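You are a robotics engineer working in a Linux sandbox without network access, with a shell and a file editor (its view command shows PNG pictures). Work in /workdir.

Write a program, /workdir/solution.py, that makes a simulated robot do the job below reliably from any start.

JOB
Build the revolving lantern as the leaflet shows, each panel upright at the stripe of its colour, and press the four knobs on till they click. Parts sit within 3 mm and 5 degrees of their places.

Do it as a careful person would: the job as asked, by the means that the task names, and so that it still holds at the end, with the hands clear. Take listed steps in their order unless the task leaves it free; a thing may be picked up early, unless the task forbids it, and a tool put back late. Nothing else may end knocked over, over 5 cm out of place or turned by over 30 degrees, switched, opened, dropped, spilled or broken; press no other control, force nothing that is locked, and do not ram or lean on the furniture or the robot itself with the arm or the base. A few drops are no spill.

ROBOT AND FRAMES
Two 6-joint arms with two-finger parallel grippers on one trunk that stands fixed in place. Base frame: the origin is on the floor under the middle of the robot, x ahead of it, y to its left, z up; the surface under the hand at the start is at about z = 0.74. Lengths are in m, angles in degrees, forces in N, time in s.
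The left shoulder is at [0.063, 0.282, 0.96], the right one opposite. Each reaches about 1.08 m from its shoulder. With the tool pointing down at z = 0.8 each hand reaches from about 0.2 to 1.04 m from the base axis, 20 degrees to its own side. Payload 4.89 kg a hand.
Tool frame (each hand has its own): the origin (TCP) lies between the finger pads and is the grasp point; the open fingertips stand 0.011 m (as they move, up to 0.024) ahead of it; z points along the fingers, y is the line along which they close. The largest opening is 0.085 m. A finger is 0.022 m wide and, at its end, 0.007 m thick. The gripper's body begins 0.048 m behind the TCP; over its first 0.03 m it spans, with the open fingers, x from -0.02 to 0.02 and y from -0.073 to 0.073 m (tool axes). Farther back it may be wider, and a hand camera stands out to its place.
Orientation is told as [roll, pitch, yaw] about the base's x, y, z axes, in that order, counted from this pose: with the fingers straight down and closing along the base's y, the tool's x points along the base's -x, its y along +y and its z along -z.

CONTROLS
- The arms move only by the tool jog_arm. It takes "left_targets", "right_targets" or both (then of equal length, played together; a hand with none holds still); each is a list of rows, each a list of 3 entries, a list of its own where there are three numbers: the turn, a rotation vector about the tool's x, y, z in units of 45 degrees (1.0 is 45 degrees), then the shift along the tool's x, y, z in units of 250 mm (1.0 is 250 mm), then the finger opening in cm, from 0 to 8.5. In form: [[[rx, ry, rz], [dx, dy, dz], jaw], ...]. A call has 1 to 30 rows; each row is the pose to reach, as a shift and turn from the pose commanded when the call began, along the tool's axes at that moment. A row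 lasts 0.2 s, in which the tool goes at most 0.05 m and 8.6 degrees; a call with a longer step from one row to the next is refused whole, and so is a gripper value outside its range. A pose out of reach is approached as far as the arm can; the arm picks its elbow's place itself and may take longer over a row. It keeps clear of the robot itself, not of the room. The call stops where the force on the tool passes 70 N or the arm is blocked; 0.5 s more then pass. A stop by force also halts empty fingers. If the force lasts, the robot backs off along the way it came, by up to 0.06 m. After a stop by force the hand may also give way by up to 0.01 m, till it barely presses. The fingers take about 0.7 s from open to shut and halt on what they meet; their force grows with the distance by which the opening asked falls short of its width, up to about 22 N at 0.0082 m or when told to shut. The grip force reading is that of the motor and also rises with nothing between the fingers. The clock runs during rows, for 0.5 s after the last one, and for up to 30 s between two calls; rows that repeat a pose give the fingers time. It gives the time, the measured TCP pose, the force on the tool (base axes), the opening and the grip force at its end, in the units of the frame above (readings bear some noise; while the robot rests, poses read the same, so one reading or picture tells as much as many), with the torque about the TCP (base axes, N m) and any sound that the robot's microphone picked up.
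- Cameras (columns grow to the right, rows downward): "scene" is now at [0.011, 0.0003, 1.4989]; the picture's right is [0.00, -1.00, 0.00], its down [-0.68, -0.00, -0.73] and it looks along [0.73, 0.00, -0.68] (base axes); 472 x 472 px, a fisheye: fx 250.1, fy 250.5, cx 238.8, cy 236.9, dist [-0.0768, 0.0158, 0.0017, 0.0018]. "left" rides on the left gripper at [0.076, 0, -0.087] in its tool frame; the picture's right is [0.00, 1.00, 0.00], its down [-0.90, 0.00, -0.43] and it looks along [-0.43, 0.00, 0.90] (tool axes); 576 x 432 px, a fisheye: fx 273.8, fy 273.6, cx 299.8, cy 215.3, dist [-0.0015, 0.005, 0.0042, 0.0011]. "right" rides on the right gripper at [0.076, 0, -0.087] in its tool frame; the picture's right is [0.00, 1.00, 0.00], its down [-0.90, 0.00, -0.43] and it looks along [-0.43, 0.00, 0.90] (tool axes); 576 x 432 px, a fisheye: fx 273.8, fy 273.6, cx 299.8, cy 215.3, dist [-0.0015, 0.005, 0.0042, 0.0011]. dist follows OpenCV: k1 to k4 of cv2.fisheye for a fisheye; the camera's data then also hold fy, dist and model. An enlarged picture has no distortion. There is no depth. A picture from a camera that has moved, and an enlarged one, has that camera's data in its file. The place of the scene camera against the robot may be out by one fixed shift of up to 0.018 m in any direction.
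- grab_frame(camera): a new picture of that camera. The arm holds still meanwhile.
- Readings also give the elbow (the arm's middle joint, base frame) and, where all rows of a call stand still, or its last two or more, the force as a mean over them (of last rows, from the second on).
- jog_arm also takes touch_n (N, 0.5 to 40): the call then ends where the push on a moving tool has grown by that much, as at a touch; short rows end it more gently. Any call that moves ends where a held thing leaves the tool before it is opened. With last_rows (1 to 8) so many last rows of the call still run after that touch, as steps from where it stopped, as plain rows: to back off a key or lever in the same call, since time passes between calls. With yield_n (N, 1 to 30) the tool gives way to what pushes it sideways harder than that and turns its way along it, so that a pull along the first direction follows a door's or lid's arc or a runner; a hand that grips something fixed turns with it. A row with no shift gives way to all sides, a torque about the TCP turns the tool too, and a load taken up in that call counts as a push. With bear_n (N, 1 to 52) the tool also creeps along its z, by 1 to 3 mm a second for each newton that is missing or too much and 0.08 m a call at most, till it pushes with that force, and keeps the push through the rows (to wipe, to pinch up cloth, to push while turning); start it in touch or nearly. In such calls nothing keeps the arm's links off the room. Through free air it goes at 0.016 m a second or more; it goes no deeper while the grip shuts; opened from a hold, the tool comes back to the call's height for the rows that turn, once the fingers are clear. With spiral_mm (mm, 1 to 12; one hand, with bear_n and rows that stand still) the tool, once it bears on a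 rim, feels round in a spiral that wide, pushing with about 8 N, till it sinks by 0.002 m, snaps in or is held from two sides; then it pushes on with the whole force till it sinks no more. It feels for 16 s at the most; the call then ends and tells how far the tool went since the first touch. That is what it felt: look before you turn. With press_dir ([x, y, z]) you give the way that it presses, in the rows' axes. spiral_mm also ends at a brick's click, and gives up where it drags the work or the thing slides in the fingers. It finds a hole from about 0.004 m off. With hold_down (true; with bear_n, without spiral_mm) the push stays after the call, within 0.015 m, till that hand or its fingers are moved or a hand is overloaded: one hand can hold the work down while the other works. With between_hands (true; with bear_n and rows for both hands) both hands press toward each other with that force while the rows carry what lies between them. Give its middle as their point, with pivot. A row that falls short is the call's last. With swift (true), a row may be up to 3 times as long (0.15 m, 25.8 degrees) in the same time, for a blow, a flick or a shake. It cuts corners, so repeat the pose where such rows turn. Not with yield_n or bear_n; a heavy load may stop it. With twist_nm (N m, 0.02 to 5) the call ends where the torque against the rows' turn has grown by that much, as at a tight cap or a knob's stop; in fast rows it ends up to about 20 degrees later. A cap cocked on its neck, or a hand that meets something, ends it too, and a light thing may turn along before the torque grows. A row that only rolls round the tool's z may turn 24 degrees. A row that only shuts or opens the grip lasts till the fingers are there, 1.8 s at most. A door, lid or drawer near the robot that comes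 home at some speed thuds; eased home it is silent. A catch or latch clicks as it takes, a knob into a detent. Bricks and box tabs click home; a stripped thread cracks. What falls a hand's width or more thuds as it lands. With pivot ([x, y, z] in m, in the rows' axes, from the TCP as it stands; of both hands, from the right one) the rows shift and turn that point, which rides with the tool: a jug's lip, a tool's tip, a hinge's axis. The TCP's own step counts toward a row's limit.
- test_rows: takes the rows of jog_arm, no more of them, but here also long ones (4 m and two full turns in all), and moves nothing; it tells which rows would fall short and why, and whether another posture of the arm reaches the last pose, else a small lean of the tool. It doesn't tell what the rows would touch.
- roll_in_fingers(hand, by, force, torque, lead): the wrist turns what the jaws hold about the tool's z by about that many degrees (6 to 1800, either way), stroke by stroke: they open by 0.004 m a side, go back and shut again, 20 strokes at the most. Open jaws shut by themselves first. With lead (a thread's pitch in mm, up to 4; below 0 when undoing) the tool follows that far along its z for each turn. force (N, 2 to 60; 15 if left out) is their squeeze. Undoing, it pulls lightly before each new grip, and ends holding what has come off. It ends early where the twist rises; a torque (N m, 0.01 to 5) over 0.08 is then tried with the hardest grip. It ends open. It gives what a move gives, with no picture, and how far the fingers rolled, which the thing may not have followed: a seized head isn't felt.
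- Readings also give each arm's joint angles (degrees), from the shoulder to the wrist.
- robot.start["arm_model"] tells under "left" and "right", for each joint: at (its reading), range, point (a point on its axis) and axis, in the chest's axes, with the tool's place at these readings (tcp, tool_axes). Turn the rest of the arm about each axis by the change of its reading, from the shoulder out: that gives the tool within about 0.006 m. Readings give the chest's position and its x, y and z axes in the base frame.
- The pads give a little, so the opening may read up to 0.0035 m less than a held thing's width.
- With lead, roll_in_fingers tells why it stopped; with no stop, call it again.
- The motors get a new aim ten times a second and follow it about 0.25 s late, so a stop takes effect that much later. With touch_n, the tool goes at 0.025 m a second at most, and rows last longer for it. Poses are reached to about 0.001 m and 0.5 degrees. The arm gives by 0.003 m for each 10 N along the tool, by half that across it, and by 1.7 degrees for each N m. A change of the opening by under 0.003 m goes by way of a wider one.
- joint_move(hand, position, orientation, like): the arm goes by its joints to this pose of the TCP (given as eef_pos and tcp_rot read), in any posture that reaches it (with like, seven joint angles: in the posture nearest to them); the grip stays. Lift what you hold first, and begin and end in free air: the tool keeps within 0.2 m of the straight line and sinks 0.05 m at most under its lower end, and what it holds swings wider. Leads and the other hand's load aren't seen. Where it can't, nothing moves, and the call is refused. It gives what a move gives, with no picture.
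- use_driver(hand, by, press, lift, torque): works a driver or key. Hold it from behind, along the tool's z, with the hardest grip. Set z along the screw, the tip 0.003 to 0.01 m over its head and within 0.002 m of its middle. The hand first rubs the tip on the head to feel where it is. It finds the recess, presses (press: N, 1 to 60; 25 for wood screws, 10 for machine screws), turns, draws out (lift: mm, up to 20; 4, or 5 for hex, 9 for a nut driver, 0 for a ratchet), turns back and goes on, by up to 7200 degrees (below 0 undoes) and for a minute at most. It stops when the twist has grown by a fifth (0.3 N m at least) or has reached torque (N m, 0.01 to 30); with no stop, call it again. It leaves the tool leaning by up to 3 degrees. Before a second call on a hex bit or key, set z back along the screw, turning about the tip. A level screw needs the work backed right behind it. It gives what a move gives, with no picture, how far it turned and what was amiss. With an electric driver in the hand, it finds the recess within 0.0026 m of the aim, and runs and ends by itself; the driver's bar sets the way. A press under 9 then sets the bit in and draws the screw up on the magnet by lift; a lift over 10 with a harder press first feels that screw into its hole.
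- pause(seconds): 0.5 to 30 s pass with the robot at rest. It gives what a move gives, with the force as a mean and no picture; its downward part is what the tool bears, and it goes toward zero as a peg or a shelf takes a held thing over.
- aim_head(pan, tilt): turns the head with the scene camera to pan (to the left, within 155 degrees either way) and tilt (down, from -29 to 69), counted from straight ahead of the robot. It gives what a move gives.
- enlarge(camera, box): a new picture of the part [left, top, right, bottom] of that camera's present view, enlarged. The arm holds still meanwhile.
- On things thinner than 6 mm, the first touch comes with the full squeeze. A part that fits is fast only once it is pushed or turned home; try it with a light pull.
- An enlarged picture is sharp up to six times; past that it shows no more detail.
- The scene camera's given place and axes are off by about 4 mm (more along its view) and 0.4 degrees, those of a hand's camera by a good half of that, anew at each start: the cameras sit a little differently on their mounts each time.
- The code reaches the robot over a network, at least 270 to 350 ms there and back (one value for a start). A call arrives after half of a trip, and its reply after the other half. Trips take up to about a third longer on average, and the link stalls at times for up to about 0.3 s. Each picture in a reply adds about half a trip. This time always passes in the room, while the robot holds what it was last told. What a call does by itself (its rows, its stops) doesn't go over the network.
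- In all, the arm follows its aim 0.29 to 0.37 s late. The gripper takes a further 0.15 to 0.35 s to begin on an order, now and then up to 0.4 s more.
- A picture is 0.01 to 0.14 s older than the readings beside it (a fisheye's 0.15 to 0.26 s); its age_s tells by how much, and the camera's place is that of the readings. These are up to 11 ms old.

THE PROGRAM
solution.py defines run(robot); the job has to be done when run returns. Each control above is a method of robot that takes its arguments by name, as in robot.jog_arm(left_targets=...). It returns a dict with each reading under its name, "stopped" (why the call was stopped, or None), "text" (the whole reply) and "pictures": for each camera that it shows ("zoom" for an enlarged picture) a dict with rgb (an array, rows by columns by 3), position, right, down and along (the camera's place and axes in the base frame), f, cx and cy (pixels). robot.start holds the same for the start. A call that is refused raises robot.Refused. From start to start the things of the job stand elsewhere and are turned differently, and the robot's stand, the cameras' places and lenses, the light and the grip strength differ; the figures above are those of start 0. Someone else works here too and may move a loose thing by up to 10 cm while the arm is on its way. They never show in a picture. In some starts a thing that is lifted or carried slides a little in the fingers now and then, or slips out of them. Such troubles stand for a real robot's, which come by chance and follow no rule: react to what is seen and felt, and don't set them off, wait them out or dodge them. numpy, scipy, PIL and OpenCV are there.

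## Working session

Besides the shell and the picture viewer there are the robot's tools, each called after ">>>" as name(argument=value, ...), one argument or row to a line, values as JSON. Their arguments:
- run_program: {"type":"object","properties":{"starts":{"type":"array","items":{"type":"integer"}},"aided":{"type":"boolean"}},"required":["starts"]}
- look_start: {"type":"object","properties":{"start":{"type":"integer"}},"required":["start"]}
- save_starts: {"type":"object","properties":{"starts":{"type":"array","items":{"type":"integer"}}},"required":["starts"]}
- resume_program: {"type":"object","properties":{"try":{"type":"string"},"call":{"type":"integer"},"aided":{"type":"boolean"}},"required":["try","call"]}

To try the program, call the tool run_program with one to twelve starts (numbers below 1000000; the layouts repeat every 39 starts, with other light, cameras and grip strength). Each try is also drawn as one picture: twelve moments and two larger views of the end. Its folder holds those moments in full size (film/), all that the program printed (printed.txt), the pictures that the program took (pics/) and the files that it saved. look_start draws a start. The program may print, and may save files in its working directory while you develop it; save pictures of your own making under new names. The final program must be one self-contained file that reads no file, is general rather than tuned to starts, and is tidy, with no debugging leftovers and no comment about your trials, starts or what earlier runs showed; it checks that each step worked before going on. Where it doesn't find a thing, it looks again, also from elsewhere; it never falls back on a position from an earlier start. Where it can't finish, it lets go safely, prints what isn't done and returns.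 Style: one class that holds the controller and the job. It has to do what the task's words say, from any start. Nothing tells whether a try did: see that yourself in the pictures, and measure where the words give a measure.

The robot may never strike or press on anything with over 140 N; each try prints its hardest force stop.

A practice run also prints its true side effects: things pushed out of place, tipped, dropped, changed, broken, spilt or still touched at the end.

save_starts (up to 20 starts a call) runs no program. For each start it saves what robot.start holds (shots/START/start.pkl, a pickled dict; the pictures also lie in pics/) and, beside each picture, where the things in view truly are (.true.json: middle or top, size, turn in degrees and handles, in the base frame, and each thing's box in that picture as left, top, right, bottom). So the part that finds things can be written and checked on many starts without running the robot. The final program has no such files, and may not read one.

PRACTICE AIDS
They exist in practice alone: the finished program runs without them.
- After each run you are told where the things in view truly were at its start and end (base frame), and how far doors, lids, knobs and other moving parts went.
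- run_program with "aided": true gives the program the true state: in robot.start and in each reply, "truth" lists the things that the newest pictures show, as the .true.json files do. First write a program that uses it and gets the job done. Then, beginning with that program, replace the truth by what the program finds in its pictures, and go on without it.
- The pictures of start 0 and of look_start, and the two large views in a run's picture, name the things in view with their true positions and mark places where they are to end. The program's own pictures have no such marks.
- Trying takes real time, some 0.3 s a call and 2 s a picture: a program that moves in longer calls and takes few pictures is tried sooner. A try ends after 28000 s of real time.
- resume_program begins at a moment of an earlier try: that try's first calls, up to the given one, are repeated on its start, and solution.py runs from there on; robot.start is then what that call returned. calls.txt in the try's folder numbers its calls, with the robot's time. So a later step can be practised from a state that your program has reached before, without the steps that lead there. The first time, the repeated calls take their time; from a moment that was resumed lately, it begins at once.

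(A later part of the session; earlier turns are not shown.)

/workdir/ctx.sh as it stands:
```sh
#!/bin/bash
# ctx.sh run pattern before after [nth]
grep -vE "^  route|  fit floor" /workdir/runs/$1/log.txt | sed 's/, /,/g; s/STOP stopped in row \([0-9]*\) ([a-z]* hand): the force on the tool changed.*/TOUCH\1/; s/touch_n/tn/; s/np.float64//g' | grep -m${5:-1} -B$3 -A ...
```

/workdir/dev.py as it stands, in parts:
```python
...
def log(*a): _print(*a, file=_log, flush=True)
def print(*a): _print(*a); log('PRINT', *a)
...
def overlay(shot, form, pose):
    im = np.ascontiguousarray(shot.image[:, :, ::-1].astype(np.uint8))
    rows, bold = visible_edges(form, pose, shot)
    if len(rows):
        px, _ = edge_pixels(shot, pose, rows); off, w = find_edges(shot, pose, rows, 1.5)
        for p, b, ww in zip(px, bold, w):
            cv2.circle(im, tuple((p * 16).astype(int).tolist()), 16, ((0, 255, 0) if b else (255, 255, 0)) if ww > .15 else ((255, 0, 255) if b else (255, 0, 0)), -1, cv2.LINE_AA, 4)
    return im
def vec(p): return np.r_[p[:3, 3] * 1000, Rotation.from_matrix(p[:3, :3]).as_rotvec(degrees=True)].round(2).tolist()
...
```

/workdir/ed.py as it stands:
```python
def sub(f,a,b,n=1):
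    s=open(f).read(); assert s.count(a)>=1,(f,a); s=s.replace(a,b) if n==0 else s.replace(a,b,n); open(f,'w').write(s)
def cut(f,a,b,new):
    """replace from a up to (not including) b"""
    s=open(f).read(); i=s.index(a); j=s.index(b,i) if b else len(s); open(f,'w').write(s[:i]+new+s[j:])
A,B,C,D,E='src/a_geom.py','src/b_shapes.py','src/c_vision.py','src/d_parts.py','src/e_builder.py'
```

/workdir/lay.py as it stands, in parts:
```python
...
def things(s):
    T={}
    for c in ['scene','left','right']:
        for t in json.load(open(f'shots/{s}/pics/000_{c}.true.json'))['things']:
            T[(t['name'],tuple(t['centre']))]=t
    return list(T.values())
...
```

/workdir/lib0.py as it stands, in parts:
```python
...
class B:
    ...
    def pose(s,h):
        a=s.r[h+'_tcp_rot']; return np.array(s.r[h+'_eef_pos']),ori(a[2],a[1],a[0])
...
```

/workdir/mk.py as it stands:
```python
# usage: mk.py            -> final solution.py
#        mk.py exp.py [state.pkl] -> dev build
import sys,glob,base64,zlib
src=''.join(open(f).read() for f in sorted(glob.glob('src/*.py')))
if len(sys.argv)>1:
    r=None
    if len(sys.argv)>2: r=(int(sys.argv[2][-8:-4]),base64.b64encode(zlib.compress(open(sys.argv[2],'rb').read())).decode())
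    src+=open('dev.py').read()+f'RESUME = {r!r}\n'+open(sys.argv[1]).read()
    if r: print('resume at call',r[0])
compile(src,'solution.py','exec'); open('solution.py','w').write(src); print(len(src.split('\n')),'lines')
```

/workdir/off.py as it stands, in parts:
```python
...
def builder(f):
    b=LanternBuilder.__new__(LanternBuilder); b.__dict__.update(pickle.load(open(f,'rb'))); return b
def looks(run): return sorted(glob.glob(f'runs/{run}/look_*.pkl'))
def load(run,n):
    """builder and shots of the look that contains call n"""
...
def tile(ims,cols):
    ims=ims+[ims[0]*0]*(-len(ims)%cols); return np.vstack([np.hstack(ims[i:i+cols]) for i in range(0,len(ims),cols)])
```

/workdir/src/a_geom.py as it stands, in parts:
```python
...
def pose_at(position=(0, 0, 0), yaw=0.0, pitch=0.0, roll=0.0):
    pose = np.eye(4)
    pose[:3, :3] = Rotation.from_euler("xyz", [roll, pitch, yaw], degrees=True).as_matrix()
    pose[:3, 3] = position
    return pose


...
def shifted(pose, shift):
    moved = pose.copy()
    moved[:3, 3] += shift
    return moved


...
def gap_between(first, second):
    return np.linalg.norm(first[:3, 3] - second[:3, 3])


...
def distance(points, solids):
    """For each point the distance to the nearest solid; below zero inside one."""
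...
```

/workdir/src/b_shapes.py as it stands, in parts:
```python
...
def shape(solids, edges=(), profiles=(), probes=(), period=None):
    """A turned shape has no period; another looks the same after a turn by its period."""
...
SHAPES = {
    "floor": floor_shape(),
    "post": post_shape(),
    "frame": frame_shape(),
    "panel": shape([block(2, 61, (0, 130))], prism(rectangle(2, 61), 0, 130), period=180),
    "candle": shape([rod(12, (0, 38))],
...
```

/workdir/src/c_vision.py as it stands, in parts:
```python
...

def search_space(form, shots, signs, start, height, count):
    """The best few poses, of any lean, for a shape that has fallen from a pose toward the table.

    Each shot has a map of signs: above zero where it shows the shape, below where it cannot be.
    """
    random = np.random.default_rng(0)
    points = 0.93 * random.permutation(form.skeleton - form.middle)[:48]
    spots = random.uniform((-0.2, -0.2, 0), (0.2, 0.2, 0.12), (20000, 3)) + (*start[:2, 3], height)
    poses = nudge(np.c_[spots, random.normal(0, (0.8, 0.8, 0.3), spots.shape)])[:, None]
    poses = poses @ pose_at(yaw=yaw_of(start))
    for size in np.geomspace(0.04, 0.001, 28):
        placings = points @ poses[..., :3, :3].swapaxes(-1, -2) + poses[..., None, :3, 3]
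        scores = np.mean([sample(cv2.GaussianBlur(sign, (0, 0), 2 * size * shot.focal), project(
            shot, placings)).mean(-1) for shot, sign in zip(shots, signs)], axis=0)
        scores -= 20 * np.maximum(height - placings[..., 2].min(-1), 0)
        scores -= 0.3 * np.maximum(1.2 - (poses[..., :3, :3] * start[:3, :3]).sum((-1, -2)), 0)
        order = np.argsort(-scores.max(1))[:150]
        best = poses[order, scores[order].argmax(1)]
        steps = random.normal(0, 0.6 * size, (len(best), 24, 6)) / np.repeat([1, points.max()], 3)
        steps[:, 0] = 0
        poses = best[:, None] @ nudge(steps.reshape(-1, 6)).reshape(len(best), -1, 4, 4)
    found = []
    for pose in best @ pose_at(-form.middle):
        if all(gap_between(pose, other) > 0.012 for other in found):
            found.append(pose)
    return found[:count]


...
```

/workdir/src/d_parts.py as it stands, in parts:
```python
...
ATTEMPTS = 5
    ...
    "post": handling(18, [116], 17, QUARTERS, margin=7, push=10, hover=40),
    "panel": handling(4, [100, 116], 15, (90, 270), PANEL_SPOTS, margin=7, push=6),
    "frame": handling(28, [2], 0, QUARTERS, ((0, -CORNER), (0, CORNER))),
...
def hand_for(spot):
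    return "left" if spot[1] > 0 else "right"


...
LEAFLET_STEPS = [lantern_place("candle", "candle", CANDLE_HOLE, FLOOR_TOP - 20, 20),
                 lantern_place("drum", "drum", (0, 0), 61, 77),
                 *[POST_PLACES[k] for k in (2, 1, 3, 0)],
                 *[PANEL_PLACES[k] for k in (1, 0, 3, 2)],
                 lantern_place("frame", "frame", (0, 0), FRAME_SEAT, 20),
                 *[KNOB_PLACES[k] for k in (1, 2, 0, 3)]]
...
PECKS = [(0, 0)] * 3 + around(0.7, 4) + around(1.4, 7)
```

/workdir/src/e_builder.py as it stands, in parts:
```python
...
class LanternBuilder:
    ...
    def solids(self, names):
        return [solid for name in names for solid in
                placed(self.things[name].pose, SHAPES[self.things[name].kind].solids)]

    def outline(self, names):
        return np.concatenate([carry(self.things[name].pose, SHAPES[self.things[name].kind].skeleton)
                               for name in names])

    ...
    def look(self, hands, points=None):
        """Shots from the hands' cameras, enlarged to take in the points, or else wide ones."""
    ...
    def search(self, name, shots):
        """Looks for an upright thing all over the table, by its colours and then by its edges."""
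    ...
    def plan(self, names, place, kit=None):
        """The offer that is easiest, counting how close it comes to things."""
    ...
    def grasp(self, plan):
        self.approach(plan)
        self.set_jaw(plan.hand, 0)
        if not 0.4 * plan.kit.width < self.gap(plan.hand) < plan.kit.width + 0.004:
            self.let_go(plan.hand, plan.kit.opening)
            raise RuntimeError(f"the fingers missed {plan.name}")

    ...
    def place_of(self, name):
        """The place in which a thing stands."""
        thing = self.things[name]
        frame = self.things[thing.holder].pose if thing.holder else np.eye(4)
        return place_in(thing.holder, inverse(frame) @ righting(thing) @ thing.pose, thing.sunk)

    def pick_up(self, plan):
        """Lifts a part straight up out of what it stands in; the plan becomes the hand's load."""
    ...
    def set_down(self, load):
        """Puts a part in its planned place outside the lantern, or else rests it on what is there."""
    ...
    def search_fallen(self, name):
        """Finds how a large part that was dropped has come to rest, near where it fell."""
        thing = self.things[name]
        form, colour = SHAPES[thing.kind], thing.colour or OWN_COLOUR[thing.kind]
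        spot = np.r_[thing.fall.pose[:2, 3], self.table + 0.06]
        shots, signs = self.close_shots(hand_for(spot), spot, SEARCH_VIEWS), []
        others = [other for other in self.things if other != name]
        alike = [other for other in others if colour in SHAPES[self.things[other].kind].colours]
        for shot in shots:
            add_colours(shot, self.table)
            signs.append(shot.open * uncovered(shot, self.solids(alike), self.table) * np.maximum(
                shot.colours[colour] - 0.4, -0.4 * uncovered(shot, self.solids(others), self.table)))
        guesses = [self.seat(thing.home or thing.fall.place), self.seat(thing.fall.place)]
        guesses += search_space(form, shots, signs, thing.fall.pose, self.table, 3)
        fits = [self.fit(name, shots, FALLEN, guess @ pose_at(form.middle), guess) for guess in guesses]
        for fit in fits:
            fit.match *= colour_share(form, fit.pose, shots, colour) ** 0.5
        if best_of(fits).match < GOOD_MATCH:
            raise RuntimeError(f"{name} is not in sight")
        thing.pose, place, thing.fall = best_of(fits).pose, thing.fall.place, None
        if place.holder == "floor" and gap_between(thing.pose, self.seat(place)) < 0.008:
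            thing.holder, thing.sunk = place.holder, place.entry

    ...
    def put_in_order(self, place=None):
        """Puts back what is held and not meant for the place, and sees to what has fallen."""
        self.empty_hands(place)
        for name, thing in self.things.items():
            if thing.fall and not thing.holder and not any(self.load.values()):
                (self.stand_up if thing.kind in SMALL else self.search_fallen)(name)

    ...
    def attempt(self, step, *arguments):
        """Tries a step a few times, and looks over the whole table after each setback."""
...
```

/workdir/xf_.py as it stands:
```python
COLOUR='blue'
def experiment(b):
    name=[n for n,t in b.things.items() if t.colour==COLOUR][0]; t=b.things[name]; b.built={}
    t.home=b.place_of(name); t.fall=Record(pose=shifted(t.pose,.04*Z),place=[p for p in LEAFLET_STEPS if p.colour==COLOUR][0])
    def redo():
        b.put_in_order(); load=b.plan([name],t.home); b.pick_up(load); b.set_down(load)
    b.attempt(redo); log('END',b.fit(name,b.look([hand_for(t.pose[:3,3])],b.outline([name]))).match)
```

```bash
cd /workdir && W=190 ./ctx.sh 025_start2 "." 0 400 | grep -vE "fit (knob|post|drum|frame|candle)" | head -150
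```

```text
 plan ['panel 1'] ('panel 1','left',array([-90.,  0.,  0.]),array([-0.    ,-0.015 , 0.1242]),0,(4.11)) 2.0s
   j245 t605.6 l n4  p[0.8019,0.1078,0.9474] r[4.7,0.0,-101.0] F[-0.1,1.0,0.2] T[-0.02,0.01,-0.01] g0.0852  
  fit rack @247 m0.88 d[4.98,-0.23,0.0,0.0,0.0,0.13] at[0.846  0.1136 0.7402] 0.3s
  fit panel 1 @247 m0.39 d[-0.26,-2.34,-0.01,-0.01,-2.15,-0.02] at[0.8252 0.1159 0.7482] 0.3s
  fit panel 1 @247 m0.23 d[-1.29,-0.01,0.02,0.07,-3.98,0.49] at[0.8246 0.1183 0.7481] 0.2s
  fit panel 1 @247 m0.52 d[-0.2,0.47,-0.1,0.03,13.45,0.1] at[0.8258 0.1186 0.7481] 0.3s
PRINT Setback: panel 1 is not where it was.
   j248 t612.7 r n15  p[0.5007,-0.4999,1.1212] r[-0.1,0.1,0.2] F[-0.4,-0.7,0.5] T[-0.02,0.01,0.02] g0.0846  
   j249 t614.4 l n3  p[0.8023,0.1089,0.9699] r[4.7,0.0,-101.0] F[0.2,-0.5,0.3] T[0.0,0.0,0.01] g0.0852  
   j250 t620.3 l n25  p[0.6997,0.6008,1.1388] r[-0.1,-8.0,0.0] F[-0.1,0.3,-0.1] T[-0.01,0.03,0.0] g0.0852  
   j253 t626.8 l n16  p[0.7997,0.2793,1.1401] r[-0.1,-8.0,0.0] F[0.2,-0.4,0.6] T[-0.01,0.04,0.02] g0.0852  
   j256 t632.7 l n13  p[0.6409,0.0612,1.1398] r[-0.1,-8.0,0.0] F[-0.2,-0.1,-0.5] T[0.01,0.04,0.01] g0.0852  
   j259 t640.4 l n21  p[0.5001,0.5005,1.1201] r[-0.2,0.1,0.2] F[0.9,0.5,0.8] T[-0.02,-0.01,0.01] g0.0852  
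   j260 t643.7 r n11  p[0.7003,-0.5994,1.1413] r[-0.3,-7.5,0.0] F[-0.6,0.1,0.3] T[-0.02,0.01,-0.03] g0.0846  
   j263 t650.2 r n16  p[0.8019,-0.2794,1.1394] r[-0.3,-7.5,-0.1] F[0.7,-0.2,0.1] T[0.02,0.0,-0.01] g0.0846  
   j266 t656.1 r n13  p[0.641,-0.0597,1.1404] r[0.1,-7.8,-0.1] F[-0.4,0.3,0.6] T[-0.02,-0.01,-0.02] g0.0846  
  fit rack @252 m0.95 d[-4.19,-0.11,0.0,0.0,0.0,0.05] at[0.8419 0.1143 0.7402] 1.2s
  fit panel 0 @252 m0.89 d[0.08,1.83,-0.0,0.0,-2.31,0.05] at[0.7802 0.1271 0.7482] 1.1s
  fit panel 0 @252 m0.89 d[-0.1,1.82,0.01,-0.01,-2.22,0.03] at[0.78   0.1271 0.7482] 1.1s
  fit panel 0 @252 m0.75 d[-1.65,2.29,0.06,0.02,0.29,0.12] at[0.7786 0.1279 0.7482] 1.1s
  fit panel 2 @252 m0.89 d[0.99,0.16,0.0,0.01,-3.28,0.26] at[0.8634 0.1101 0.7483] 1.1s
  fit panel 2 @252 m0.89 d[0.81,0.16,0.04,0.0,-3.21,0.31] at[0.8632 0.1101 0.7483] 1.2s
  fit panel 2 @252 m0.78 d[-1.06,0.41,-0.07,-0.0,-1.06,0.01] at[0.8614 0.1107 0.7481] 1.1s
  fit panel 3 @252 m0.98 d[0.3,1.58,-0.0,-0.0,-2.52,1.0] at[0.9038 0.1032 0.7482] 1.5s
 SURVEY missing ['panel 1']
== FALLEN panel 1 call 268 t657.4
   j269 t692.9 r n21  p[0.4999,-0.5002,1.1216] r[-0.2,0.1,0.2] F[0.0,0.0,-0.3] T[-0.02,0.01,-0.02] g0.0846  
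   j270 t698.6 l n23  p[0.8216,0.1188,0.9833] r[-0.1,0.1,-21.5] F[0.0,0.0,-0.1] T[0.0,-0.01,-0.03] g0.0852  
   j273 t704.6 l n15  p[0.7577,0.2368,0.9744] r[0.0,-40.1,-61.5] F[-0.1,-0.3,0.5] T[0.02,-0.02,-0.03] g0.0852  
   j274 t706.1 l n3  p[0.7565,0.2362,0.9524] r[0.0,-40.1,-61.5] F[-0.2,0.5,-0.2] T[0.02,0.01,0.0] g0.0852  
   j277 t709.8 l n3  p[0.7566,0.2362,0.9738] r[0.0,-40.1,-61.5] F[-0.8,0.6,-0.5] T[-0.02,0.02,0.02] g0.0852  
   j278 t714.7 l n20  p[0.6949,0.0773,0.9743] r[-0.3,-40.0,18.5] F[0.3,-0.1,0.1] T[0.02,0.02,-0.01] g0.0852  
   j279 t716.2 l n3  p[0.6944,0.0776,0.9526] r[-0.3,-40.0,18.5] F[0.9,-0.8,-0.7] T[0.01,0.01,0.01] g0.0852  
   j282 t721.6 l n12  p[0.6652,0.1809,0.913] r[0.0,-55.1,-21.4] F[0.3,0.2,-1.1] T[0.03,0.01,-0.02] g0.0852  
  fit panel 1 @272 m0.49 d[881.44,134.21,685.44,-0.57,4.54,-9.73] at[0.8211 0.1139 0.7536] 1.0s
  fit panel 1 @272 m0.45 d[659.12,-32.64,830.27,-4.12,-3.58,90.34] at[ 0.7294 -0.0293  0.771 ] 1.2s
  fit panel 1 @272 m0.83 d[764.0,130.96,771.18,-0.95,-8.64,-11.08] at[0.7867 0.1296 0.7582] 1.4s
  fit panel 1 @272 m0.69 d[784.63,119.82,754.63,88.65,-12.33,-4.31] at[0.7882 0.1919 0.8258] 1.3s
  fit panel 1 @272 m0.73 d[803.63,163.29,720.51,-90.69,3.02,-12.68] at[0.7632 0.0647 0.8262] 1.2s
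 FOUND panel 1 None [786.72,129.61,758.17,-1.17,-8.69,-11.03]
 plan ['panel 1'] ('panel 1','left',array([-90.,  0.,  0.]),array([-0.    ,-0.015 , 0.1242]),0,(4.61)) 3.2s
   j285 t744.5 r n15  p[0.5133,-0.2929,1.0709] r[0.2,-34.8,41.8] F[0.3,0.6,-0.1] T[0.01,0.0,-0.02] g0.0846  
   j286 t746.6 l n5  p[0.6649,0.1817,0.9757] r[0.0,-55.1,-21.4] F[-0.5,-0.1,-0.9] T[0.01,0.04,-0.03] g0.0852  
   j287 t752.1 l n23  p[0.7543,0.1217,0.9768] r[8.9,-0.3,-101.1] F[0.2,0.7,0.8] T[-0.06,0.01,0.02] g0.0852  
   j288 t753.6 l n3  p[0.7543,0.1217,0.9551] r[8.9,-0.3,-101.1] F[-0.6,-0.5,-0.2] T[-0.04,-0.03,0.0] g0.0852  
  fit panel 1 @290 m0.97 d[-0.03,0.12,-0.79,-0.02,-0.08,-0.04] at[0.7868 0.1297 0.7574] 0.5s
   j291 t758.0 l n1  p[0.7543,0.1217,0.9552] r[8.9,-0.3,-101.1] F[-0.1,-0.8,0.2] T[0.0,-0.02,-0.01] g0.0182  
   j292 t759.6 l n3  p[0.7563,0.121,0.9396] r[8.9,-0.4,-101.1] F[-0.7,-0.1,0.7] T[-0.03,-0.04,-0.01] g0.0182  
   j293 t763.5 l n15 {'tn': 5} p[0.7652,0.1196,0.8831] r[8.9,-0.4,-101.1] F[0.1,1.2,-0.7] T[0.01,0.02,0.0] g0.0182  
   j294 t765.0 l n3 {'tn': 3} p[0.7653,0.1195,0.8797] r[8.9,-0.4,-101.1] F[0.3,-0.9,-0.2] T[-0.02,-0.01,0.0] g0.0182  
   j295 t770.9 l n1  p[0.7654,0.1193,0.8842] r[9.3,-0.3,-101.1] F[-0.6,1.1,8.5] T[0.03,-0.05,-0.03] g0.0101  
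   j296 t772.9 l n1  p[0.7651,0.1191,0.8842] r[9.2,-0.4,-101.1] F[0.6,0.7,0.3] T[0.02,0.01,0.03] g0.0175  
   j297 t775.6 l n9 {'tn': 8} p[0.7605,0.1205,0.9142] r[8.7,-0.4,-101.1] F[-0.3,0.5,0.8] T[0.01,0.02,-0.01] g0.0175  
   j298 t777.3 l n4  p[0.7537,0.1219,0.9534] r[8.7,-0.4,-101.1] F[-0.7,-0.4,0.3] T[-0.01,-0.03,0.01] g0.0175  
PRINT Setback: the fingers missed panel 1.
   j299 t781.4 r n15  p[0.5002,-0.5008,1.1215] r[0.0,0.3,0.0] F[-0.6,-0.9,0.1] T[-0.02,0.0,-0.02] g0.0846  
   j300 t783.3 l n4  p[0.7537,0.1221,0.984] r[8.7,-0.4,-101.1] F[-0.5,0.1,-0.1] T[0.01,0.03,0.01] g0.0175  
   j301 t789.3 l n25  p[0.8413,0.5002,1.1393] r[0.0,-7.9,-0.1] F[-1.5,0.6,0.9] T[0.02,0.0,0.03] g0.0175  
   j302 t791.2 l n1  p[0.8413,0.5,1.1394] r[0.0,-7.9,-0.1] F[-0.4,0.4,0.0] T[-0.03,0.01,-0.01] g0.0852  
   j305 t797.3 l n14  p[0.6193,0.3197,1.14] r[0.0,-7.9,-0.2] F[0.4,0.4,-0.2] T[0.02,-0.01,-0.04] g0.0852  
   j308 t803.6 l n15  p[0.7805,0.0398,1.1396] r[0.0,-7.9,-0.1] F[0.1,-0.3,-0.5] T[0.01,0.0,-0.02] g0.0852  
   j311 t811.7 l n24  p[0.5001,0.4994,1.1203] r[-0.3,-0.1,-0.2] F[-0.7,-1.3,-0.3] T[-0.02,0.0,0.02] g0.0852  
   j312 t816.0 r n16  p[0.84,-0.5005,1.14] r[0.2,-7.8,-0.1] F[-0.2,0.6,-0.4] T[0.0,0.02,-0.02] g0.0846  
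   j315 t822.1 r n14  p[0.6207,-0.3202,1.1408] r[0.2,-7.8,-0.1] F[0.3,0.8,0.4] T[0.0,-0.02,0.01] g0.0846  
   j318 t828.4 r n15  p[0.7813,-0.041,1.1397] r[0.2,-7.8,-0.1] F[1.3,0.2,0.4] T[0.0,0.03,-0.01] g0.0846  
  fit rack @304 m0.95 d[0.26,-0.22,0.0,0.0,0.0,-0.03] at[0.8421 0.114  0.7402] 1.3s
  fit panel 1 @304 m0.88 d[0.18,-1.04,-0.21,0.64,1.35,0.05] at[0.7868 0.1286 0.7572] 1.2s
  fit panel 0 @304 m0.86 d[0.64,-1.01,-0.0,0.0,-0.59,0.13] at[0.7809 0.1257 0.7483] 1.1s
  fit panel 0 @304 m0.87 d[0.17,-1.04,0.01,-0.0,-0.32,0.15] at[0.7804 0.1258 0.7482] 1.0s
  fit panel 0 @304 m0.55 d[-1.48,-2.01,0.17,-0.07,6.78,-0.45] at[0.7786 0.1252 0.7482] 1.1s
  fit panel 2 @304 m0.93 d[0.43,0.16,-0.06,0.0,-0.06,-0.19] at[0.864  0.1099 0.7483] 1.2s
  fit panel 3 @304 m0.96 d[0.64,-0.78,-0.0,0.0,0.07,-0.93] at[0.9045 0.102  0.7483] 1.2s
 SURVEY missing []
 plan ['panel 1'] ('panel 1','left',array([-90.,  0.,  0.]),array([-0.    ,-0.015 , 0.1242]),0,(6.05)) 2.9s
   j321 t864.6 r n18  p[0.5132,-0.2938,1.0708] r[0.3,-34.8,41.6] F[-0.9,0.9,0.3] T[-0.01,0.0,-0.01] g0.0846  
   j322 t870.8 l n25  p[0.7587,0.1177,0.9757] r[7.4,0.3,-101.0] F[-0.1,0.3,-0.1] T[0.0,-0.01,-0.02] g0.0852  
   j323 t872.3 l n3  p[0.7583,0.1172,0.9545] r[7.3,0.3,-101.0] F[0.6,0.6,-0.6] T[-0.02,-0.03,0.02] g0.0852  
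  fit panel 1 @325 m1.00 d[-0.21,-1.36,1.01,1.61,-0.36,-0.09] at[0.7862 0.1274 0.7582] 0.4s
   j326 t876.3 l n1  p[0.7583,0.1173,0.9546] r[7.4,0.3,-101.0] F[0.6,1.7,-0.7] T[0.02,0.03,0.03] g0.0189  
   j327 t877.8 l n3  p[0.7581,0.1117,0.9396] r[8.0,1.9,-100.9] F[0.0,0.0,-1.0] T[-0.01,0.02,-0.02] g0.0189  
   j328 t881.7 l n15 {'tn': 5} p[0.7658,0.112,0.8831] r[8.0,1.9,-100.9] F[-0.7,0.1,0.2] T[0.02,0.0,-0.04] g0.0189  
   j329 t883.2 l n3 {'tn': 3} p[0.7657,0.1118,0.8799] r[8.0,1.9,-100.9] F[0.7,0.0,-0.4] T[0.0,0.0,-0.02] g0.0189  
   j330 t889.1 l n1  p[0.7647,0.1119,0.88] r[7.3,1.9,-100.9] F[-3.7,-0.1,0.8] T[0.07,0.39,0.06] g0.0076  
   j331 t893.7 l n18 {'tn': 15} p[0.7654,0.1116,0.9529] r[7.3,1.9,-100.9] F[0.4,-0.6,-0.7] T[-0.01,0.0,-0.02] g0.0076  
   j332 t895.7 l n5  p[0.8185,0.1033,0.9118] r[0.2,0.0,-101.0] F[0.5,-0.7,-0.2] T[0.01,0.01,0.01] g0.0076  
  fit rack @334 m0.96 d[1.63,1.1,0.0,0.0,0.0,0.11] at[0.8439 0.1148 0.7402] 0.6s
  fit rack @334 m0.90 d[-0.1,-0.61,0.0,0.0,0.0,-0.0] at[0.8437 0.1142 0.7402] 0.2s
  fit rack @335 m0.99 d[0.08,0.32,0.0,0.0,0.0,-0.0] at[0.8441 0.1151 0.7402] 0.1s
  fit panel 1 @334 m0.85 d[6.7,1.06,1.38,0.36,-2.27,0.05] at[0.8225 0.1199 0.7858] 0.7s
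  inhand [6.7,1.06,1.38,0.36,-2.27,0.05]
   j336 t903.4 l n3  p[0.8181,0.0981,0.8983] r[0.2,2.3,-101.0] F[-0.1,-0.3,0.5] T[0.01,-0.01,0.02] g0.0076  
  fit rack @338 m0.91 d[-0.29,-0.98,0.0,0.0,0.0,-0.15] at[0.8435 0.1139 0.7402] 0.6s
  fit rack @338 m0.96 d[-0.06,-0.04,0.0,0.0,0.0,-0.0] at[0.8434 0.1138 0.7402] 0.2s
  fit rack @339 m0.97 d[0.12,0.47,0.0,0.0,0.0,-0.0] at[0.8437 0.1143 0.7402] 0.1s
  fit panel 1 @338 m0.89 d[0.86,0.09,0.4,0.36,-1.3,0.04] at[0.8221 0.1175 0.7722] 0.6s
  inhand [0.86,0.09,0.4,0.36,-1.3,0.04]
   j340 t911.3 l n3  p[0.8175,0.0966,0.8947] r[0.8,3.6,-100.9] F[0.4,0.1,-1.3] T[-0.02,0.0,0.01] g0.0076  
   j341 t913.8 l n8 {'tn': 2.5} p[0.8175,0.0973,0.8865] r[0.9,3.6,-100.9] F[0.5,-0.5,-0.1] T[-0.06,-0.06,0.0] g0.0076  
   j342 t915.5 l n4 {'tn': 3} p[0.8176,0.0969,0.8819] r[0.8,3.6,-100.9] F[-0.3,0.4,0.3] T[0.01,0.04,0.02] g0.0076  TOUCH4
   j343 t917.0 l n3 {'tn': 4.5} p[0.8177,0.097,0.8818] r[0.8,3.6,-101.0] F[1.3,-1.0,0.5] T[-0.03,-0.05,-0.06] g0.0076  TOUCH3
   j344 t918.7 l n3 {'tn': 6.0} p[0.8174,0.097,0.8817] r[0.9,3.6,-101.0] F[0.0,0.1,0.1] T[-0.06,-0.06,-0.04] g0.0076  TOUCH3
   j345 t920.6 l n5 {'tn': 15} p[0.8175,0.0969,0.8983] r[0.8,3.7,-100.9] F[-0.1,0.4,1.0] T[-0.02,0.0,0.03] g0.0076  
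  fit rack @347 m0.93 d[-0.11,0.37,0.0,0.0,0.0,-0.02] at[0.8434 0.1143 0.7402] 0.5s
  fit rack @347 m0.92 d[-0.06,-0.06,0.0,0.0,0.0,-0.0] at[0.8434 0.1142 0.7402] 0.1s
  fit rack @348 m0.95 d[0.07,0.5,0.0,0.0,0.0,-0.0] at[0.8436 0.1147 0.7402] 0.1s
  fit panel 1 @347 m0.85 d[-1.0,-0.0,-0.27,0.3,0.19,-0.05] at[0.8225 0.1186 0.7729] 0.6s
  inhand [0.77,0.05,-0.07,0.01,-0.48,-0.05]
   j349 t928.1 l n3  p[0.8174,0.0958,0.8944] r[0.6,3.9,-100.9] F[0.0,-0.4,0.2] T[-0.01,-0.08,0.02] g0.0076  
   j350 t930.6 l n8 {'tn': 2.5} p[0.8178,0.0958,0.8869] r[0.6,4.0,-100.9] F[-0.2,0.2,-0.7] T[0.03,-0.08,-0.03] g0.0076  
   j351 t932.2 l n4 {'tn': 3} p[0.8182,0.0961,0.882] r[0.6,3.9,-100.9] F[0.9,0.2,0.3] T[0.02,-0.04,-0.02] g0.0076  TOUCH4
   j352 t933.7 l n3 {'tn': 4.5} p[0.8182,0.0959,0.882] r[0.6,4.0,-100.9] F[0.0,0.8,1.2] T[0.06,-0.01,-0.01] g0.0076  TOUCH3
   j353 t935.3 l n3 {'tn': 6.0} p[0.8184,0.0961,0.882] r[0.5,3.9,-100.9] F[-0.2,0.8,0.2] T[-0.01,-0.02,-0.04] g0.0076  TOUCH3
   j354 t937.2 l n5 {'tn': 15} p[0.8177,0.0961,0.8987] r[0.5,3.9,-100.9] F[-0.3,-0.2,-0.4] T[0.01,-0.01,-0.02] g0.0076  
  fit rack @356 m0.89 d[0.07,-0.17,0.0,0.0,0.0,-0.04] at[0.8435 0.1141 0.7402] 0.6s
  fit rack @356 m0.96 d[-0.06,-0.05,0.0,0.0,0.0,0.0] at[0.8434 0.114  0.7402] 0.2s
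  fit rack @357 m0.95 d[0.13,0.44,0.0,0.0,0.0,0.0] at[0.8437 0.1145 0.7402] 0.1s
  fit panel 1 @356 m0.89 d[-0.5,0.11,-6.88,-0.04,0.75,0.0] at[0.8231 0.1192 0.78  ] 0.6s
  inhand [-0.5,0.11,-6.88,-0.04,0.75,0.0]
   j358 t944.5 l n3  p[0.8164,0.097,0.8881] r[1.0,3.5,-100.9] F[2.8,-0.6,0.3] T[0.06,-0.26,-0.02] g0.0076  
   j359 t947.3 l n9 {'tn': 2.5} p[0.8164,0.0971,0.8816] r[1.2,3.6,-100.9] F[2.2,0.7,0.3] T[-0.01,-0.11,0.0] g0.0076  TOUCH9
   j360 t948.9 l n4 {'tn': 3} p[0.8168,0.097,0.8815] r[1.2,3.6,-100.9] F[1.0,0.2,0.3] T[-0.02,-0.09,-0.01] g0.0076  TOUCH3
   j361 t950.3 l n6 {'tn': 4.5} p[0.8172,0.0968,0.8816] r[1.0,3.6,-101.0] F[-0.4,-0.4,0.1] T[0.01,-0.04,0.0] g0.0076  TOUCH3
   j362 t951.9 l n6 {'tn': 6.0} p[0.8169,0.097,0.8814] r[1.1,3.5,-101.0] F[1.4,0.5,1.0] T[-0.07,-0.07,-0.01] g0.0076  TOUCH4
   j363 t953.5 l n3 {'tn': 15} p[0.8171,0.0973,0.8899] r[1.1,3.5,-101.0] F[0.4,0.5,-0.6] T[-0.03,-0.09,-0.02] g0.0076  
  fit rack @365 m0.90 d[-0.27,0.14,0.0,0.0,0.0,-0.01] at[0.8432 0.1143 0.7402] 0.5s
  fit rack @365 m1.00 d[-0.04,-0.09,0.0,0.0,0.0,0.0] at[0.8432 0.1142 0.7402] 0.2s
  fit rack @366 m0.90 d[0.15,0.54,0.0,0.0,0.0,0.0] at[0.8435 0.1148 0.7402] 0.1s
  fit panel 1 @365 m0.97 d[-0.04,-0.1,-0.54,-0.09,0.3,-0.03] at[0.8238 0.1199 0.7721] 0.7s
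  inhand [-0.04,-0.1,-0.54,-0.09,0.3,-0.03]
   j367 t961.1 l n3  p[0.8176,0.0979,0.8873] r[0.6,3.1,-101.3] F[1.4,1.7,2.4] T[0.13,-0.24,0.08] g0.0076  
   j368 t963.7 l n8 {'tn': 2.5} p[0.8173,0.0974,0.8814] r[0.9,3.3,-101.3] F[2.2,0.6,1.8] T[0.12,-0.16,0.03] g0.0076  TOUCH8
   j369 t965.1 l n5 {'tn': 3} p[0.8175,0.0975,0.8813] r[0.8,3.2,-101.0] F[1.3,1.3,1.6] T[0.18,-0.1,0.05] g0.0076  TOUCH3
   j370 t966.6 l n7 {'tn': 4.5} p[0.818,0.0975,0.8812] r[0.6,3.1,-101.1] F[0.9,0.7,0.9] T[0.06,-0.14,0.02] g0.0076  TOUCH3
   j371 t968.2 l n6 {'tn': 6.0} p[0.8177,0.0972,0.8813] r[0.6,3.2,-101.0] F[2.1,1.7,1.2] T[0.13,-0.17,0.03] g0.0076  TOUCH4
   j372 t969.7 l n3  p[0.818,0.0975,0.8814] r[0.6,3.1,-101.0] F[1.2,0.3,0.6] T[0.04,-0.14,-0.01] g0.0076  
   j373 t971.2 l n3 {'tn': 15} p[0.818,0.0987,0.8914] r[0.6,2.9,-101.0] F[0.2,0.3,-0.3] T[-0.05,-0.1,0.01] g0.0076  
  fit rack @375 m0.90 d[0.16,-0.14,0.0,0.0,0.0,-0.1] at[0.8433 0.1141 0.7402] 0.6s
  fit rack @375 m0.96 d[-0.05,-0.09,-0.0,0.0,0.0,-0.0] at[0.8433 0.114  0.7402] 0.2s
  fit rack @376 m0.92 d[0.04,0.39,-0.0,0.0,0.0,-0.0] at[0.8435 0.1145 0.7402] 0.2s
  fit panel 1 @375 m0.92 d[0.02,0.13,-1.36,-0.05,0.02,0.02] at[0.8238 0.1201 0.7745] 0.7s
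  inhand [0.02,0.13,-1.36,-0.05,0.02,0.02]
   j377 t979.0 l n3  p[0.8166,0.0985,0.887] r[0.8,2.7,-101.1] F[1.9,0.3,0.5] T[0.06,-0.31,0.09] g0.0076  
   j378 t981.5 l n9 {'tn': 2.5} p[0.8175,0.098,0.8813] r[0.6,2.9,-101.1] F[2.2,0.0,-0.5] T[-0.05,-0.21,0.0] g0.0076  TOUCH8
   j379 t982.8 l n5 {'tn': 3} p[0.8173,0.0982,0.8812] r[0.7,2.8,-101.1] F[1.6,0.3,0.7] T[-0.1,-0.18,0.03] g0.0076  TOUCH3
   j380 t984.3 l n7 {'tn': 4.5} p[0.8173,0.0982,0.8811] r[0.7,2.8,-101.1] F[1.9,-0.4,1.5] T[-0.09,-0.18,0.04] g0.0076  TOUCH3
   j381 t985.9 l n7 {'tn': 6.0} p[0.8174,0.0983,0.881] r[0.7,2.7,-101.1] F[1.5,-1.0,0.5] T[-0.08,-0.2,0.03] g0.0076  TOUCH4
   j382 t987.4 l n3 {'tn': 15} p[0.8173,0.0977,0.8895] r[0.5,2.9,-101.1] F[0.9,-1.1,-0.6] T[-0.01,-0.13,-0.03] g0.0076  
  fit rack @384 m0.88 d[-0.88,-0.26,-0.0,0.0,0.0,-0.04] at[0.8424 0.114  0.7402] 0.6s
  fit rack @384 m0.92 d[-0.06,-0.06,-0.0,0.0,0.0,0.0] at[0.8424 0.114  0.7402] 0.2s
  fit rack @385 m0.85 d[0.01,0.36,-0.0,0.0,0.0,0.0] at[0.8425 0.1144 0.7402] 0.2s
```

View /workdir/runs/025_start2/film.png

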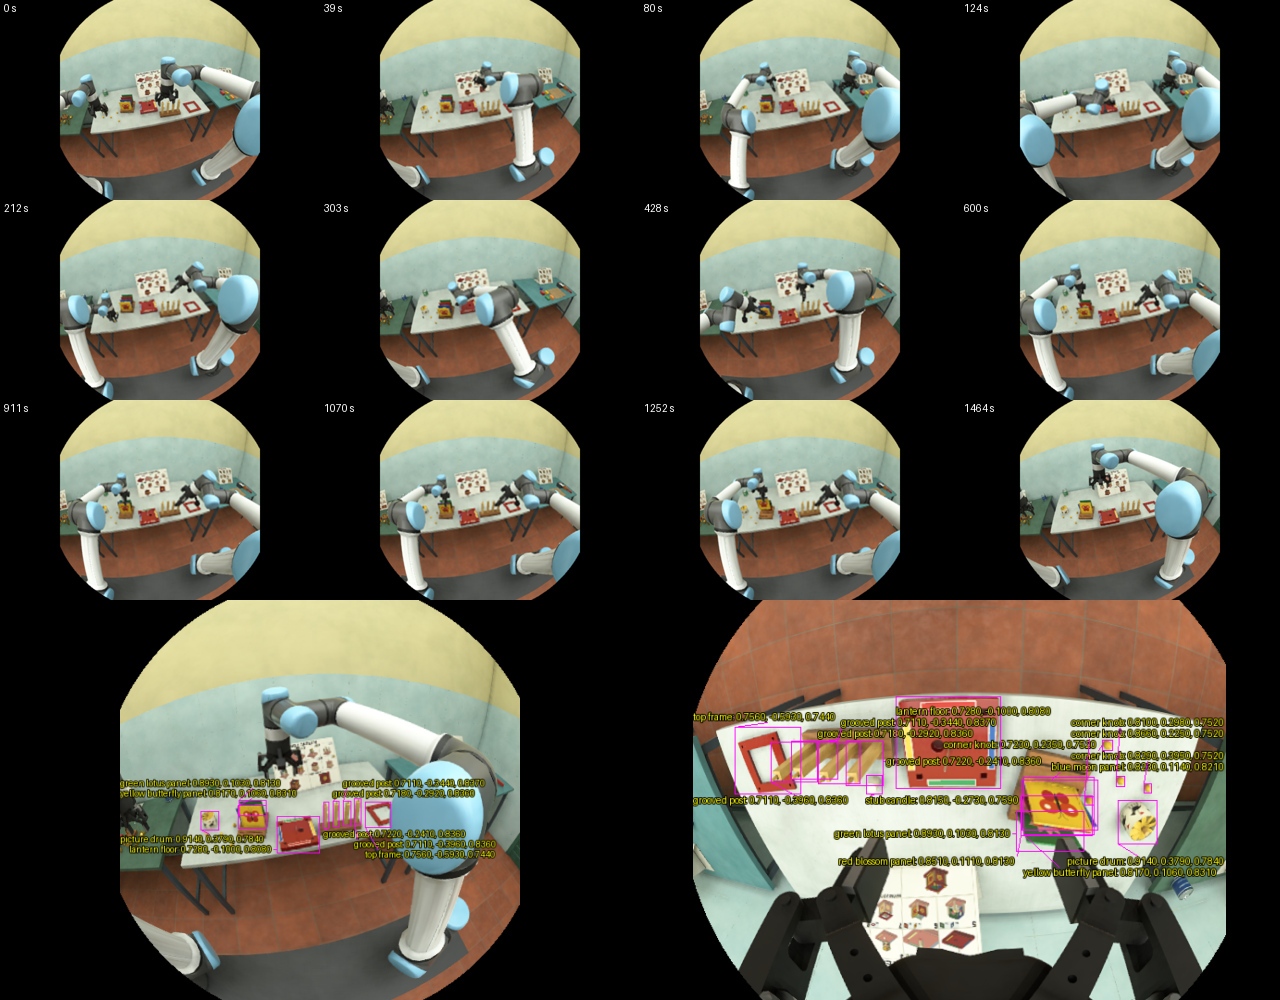

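```bash
cd /workdir && python - <<'E'
from off import *
ims=[]
for n in (272,276,281,284):
    b,sh=load('025_start2',n); ims.append(cv2.resize(sh[-1].image[:,:,::-1].astype(np.uint8),(560,560)))
cv2.imwrite('v.png',tile(ims,2))
E
```

```text
(no output)
```

View /workdir/v.png

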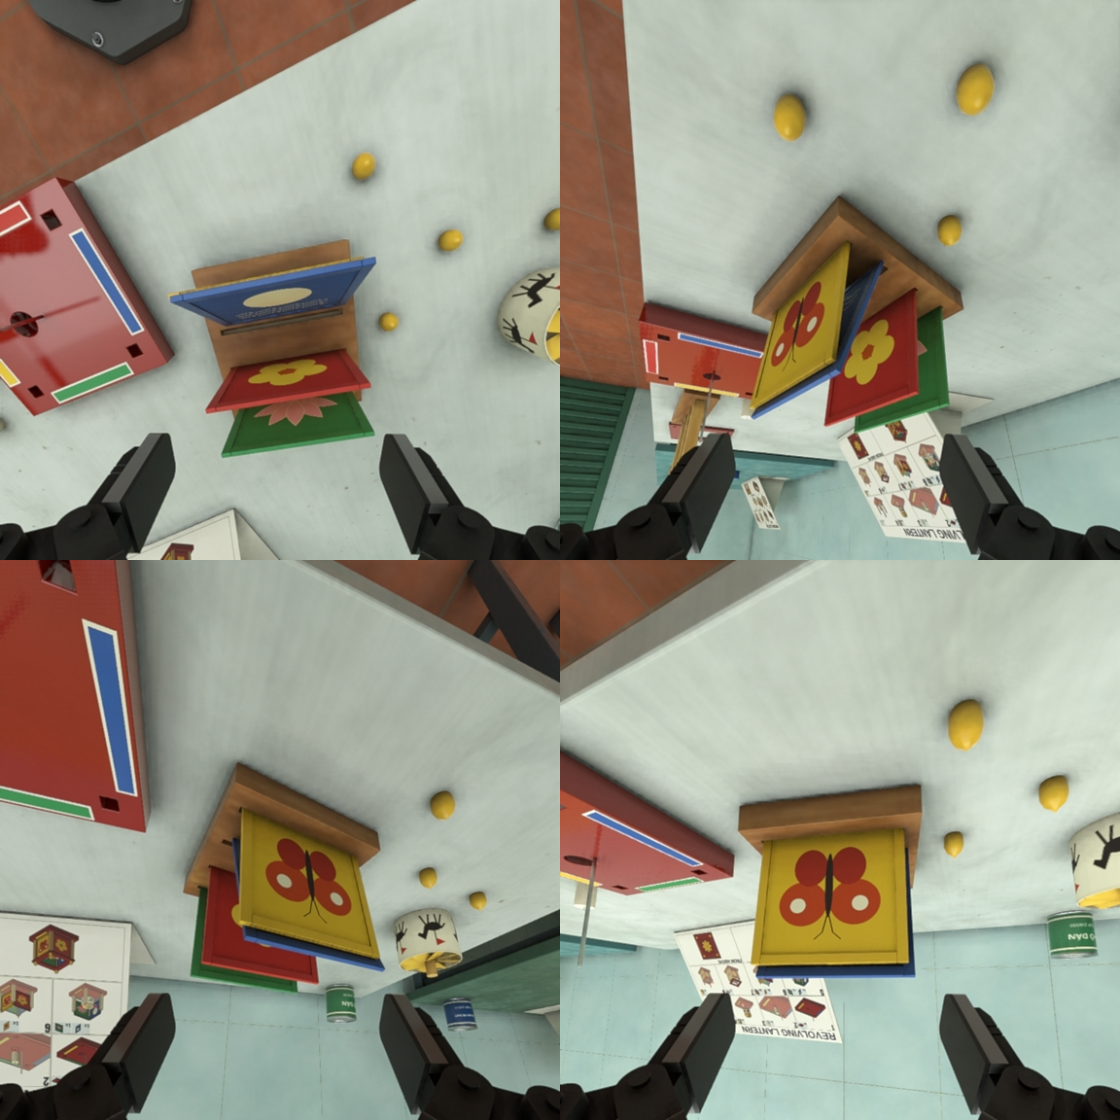

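```bash
cd /workdir && python - <<'E'
import re,glob,collections
import numpy as np
D=collections.defaultdict(list)
for f in glob.glob('runs/02[12]_start*/log.txt'):
    name=None
    L=open(f).read().split('\n')
    for i,l in enumerate(L):
        if l.startswith(' plan'): name=re.search(r"\('([^']*)'",l)[1].split()[0]
        if l.startswith('   j') and ("'touch_n': 15" in l or "'touch_n': 35" in l) and name:
            D[name].append(float(re.search(r" g([\d.-]+)",L[i-1] if L[i-1].startswith('   j') else l)[1])); name=None
for k,v in D.items(): v=np.array(v)*1e3; print(k,len(v),np.percentile(v,[0,5,50,95,100]).round(1))
E
```

```text
floor 23 [ 2.9  3.1  3.6 60.5 60.7]
candle 16 [23.4 23.5 23.6 24.2 24.3]
drum 16 [13.6 13.7 13.9 14.2 14.2]
post 64 [17.6 17.8 18.  18.3 18.5]
panel 66 [3.6 3.7 4.  4.3 4.4]
frame 15 [27.8 27.9 28.1 28.3 28.3]
knob 59 [18.1 18.2 18.7 19.  19.2]
rack 1 [60.4 60.4 60.4 60.4 60.4]
```

```bash
cd /workdir && python - <<'E'
from ed import *
sub(E,"plan.kit.width + 0.004:","plan.kit.width + 0.002:")
sub(C,'''def search_space(form, shots, signs, start, height, count):
    """The best few poses, of any lean, for a shape that has fallen from a pose toward the table.
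''','''def search_space(form, shots, signs, start, height, solids, count):
    """The best few poses, of any lean, for a shape that has fallen from a pose among solids.
''')
sub(C,'''        scores -= 20 * np.maximum(height - placings[..., 2].min(-1), 0)
''','''        sunk = -distance(placings.reshape(-1, 3), solids).reshape(placings.shape[:-1])
        scores -= 20 * np.maximum(height - placings[..., 2].min(-1), 0)
        scores -= 60 * np.maximum(sunk, 0).mean(-1)
''')
sub(E,'''        guesses += search_space(form, shots, signs, thing.fall.pose, self.table, 3)
''','''        near = [solid for solid in self.solids(others) if gap_between(solid.pose, pose_at(spot)) < 0.2]
        guesses += search_space(form, shots, signs, thing.fall.pose, self.table, near, 3)
''')
E
cat > t22.py <<'E'
from off import *
run,st=sys.argv[1],int(sys.argv[2]); name=sys.argv[3]
ns=[int(f[-8:-4]) for f in looks(run) if int(f[-8:-4])>st][:int(sys.argv[4])]
shots=[load(run,n)[1][-1] for n in ns]
b=builder(f'runs/{run}/state_{st:04d}.pkl'); b.close_shots=lambda *a: shots
of=b.fit; F=[]
def fit(*a,**k):
    f=of(*a,**k); F.append(f); print(' guess',vec(a[4]),'->',vec(f.pose),round(f.match,2)); return f
b.fit=fit; t=time.process_time()
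try: b.search_fallen(name)
except RuntimeError as e: print(e)
print([round(f.match,2) for f in F],time.process_time()-t)
cv2.imwrite('v.png',tile([cv2.resize(overlay(s,SHAPES[b.things[name].kind],b.things[name].pose),(560,560)) for s in shots],2))
E
python t22.py 025_start2 268 'panel 1' 4
```

```text
 guess [821.03, 118.94, 748.17, -0.0, 0.0, -10.98] -> [821.12, 113.87, 753.61, 0.3, 4.57, -9.73] 0.49
 guess [727.56, -34.93, 770.22, 0.0, 0.0, 90.45] -> [729.45, -29.29, 770.96, 3.62, -4.09, 90.34] 0.45
 guess [803.89, 122.75, 763.13, -2.8, -16.35, -12.48] -> [813.46, 125.2, 765.24, -2.1, -21.11, -10.98] 0.97
 guess [882.01, 126.16, 809.48, 12.91, -62.28, -16.93] -> [882.63, 124.04, 809.83, 10.6, -63.21, -18.92] 0.47
 guess [886.06, 132.12, 799.43, 23.64, -61.79, -24.21] -> [885.68, 136.1, 799.6, 24.03, -62.35, -22.86] 0.4
[np.float64(0.19), np.float64(0.03), np.float64(0.77), np.float64(0.29), np.float64(0.24)] 35.067892662
```

View /workdir/v.png

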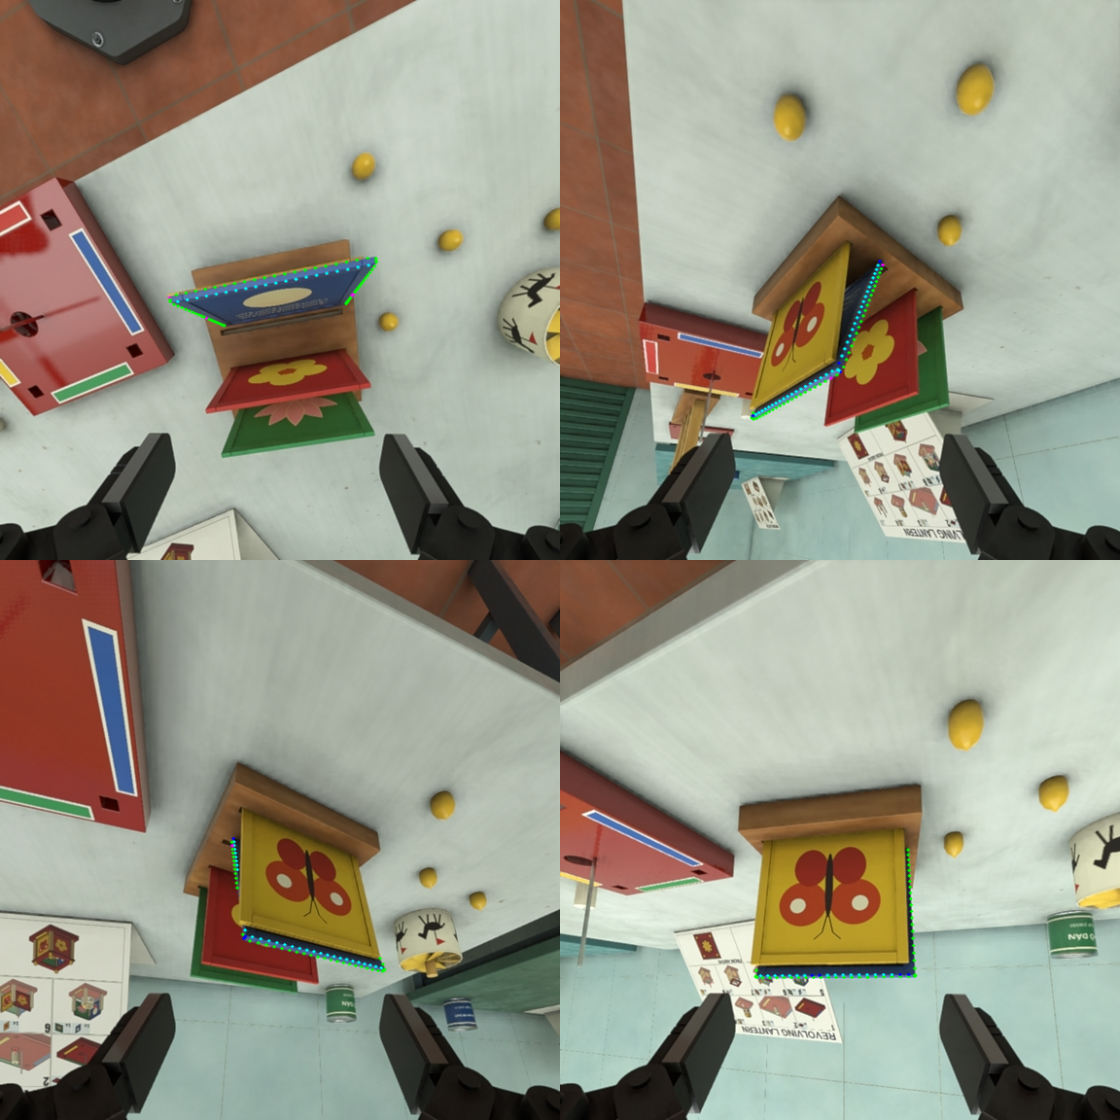

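```bash
cd /workdir && python - <<'E'
from ed import *
sub(D,"[100, 116]","[100, 116, 122]")
E
cat > xf.py <<'E'
def experiment(b):
    name=[n for n,t in b.things.items() if t.colour==COLOUR][0]; t=b.things[name]; b.built={}
    if not t.fall: t.home=b.place_of(name); t.fall=Record(pose=shifted(t.pose,.04*Z),place=[p for p in LEAFLET_STEPS if p.colour==COLOUR][0])
    def redo():
        b.put_in_order(); load=b.plan([name],t.home); b.pick_up(load); b.set_down(load)
    global ATTEMPTS, PECKS; ATTEMPTS=3; PECKS=PECKS[:3]
    b.attempt(redo); log('END',b.fit(name,b.look([hand_for(t.pose[:3,3])],b.outline([name]))).match)
E
cat > xf.sh <<'E'
(echo "COLOUR='$1'"; cat xf.py) > xf_.py; python mk.py xf_.py runs/$2/state_$3.pkl
E
sh xf.sh blue 025_start2 0268
```

```text
resume at call 268
1816 lines
```

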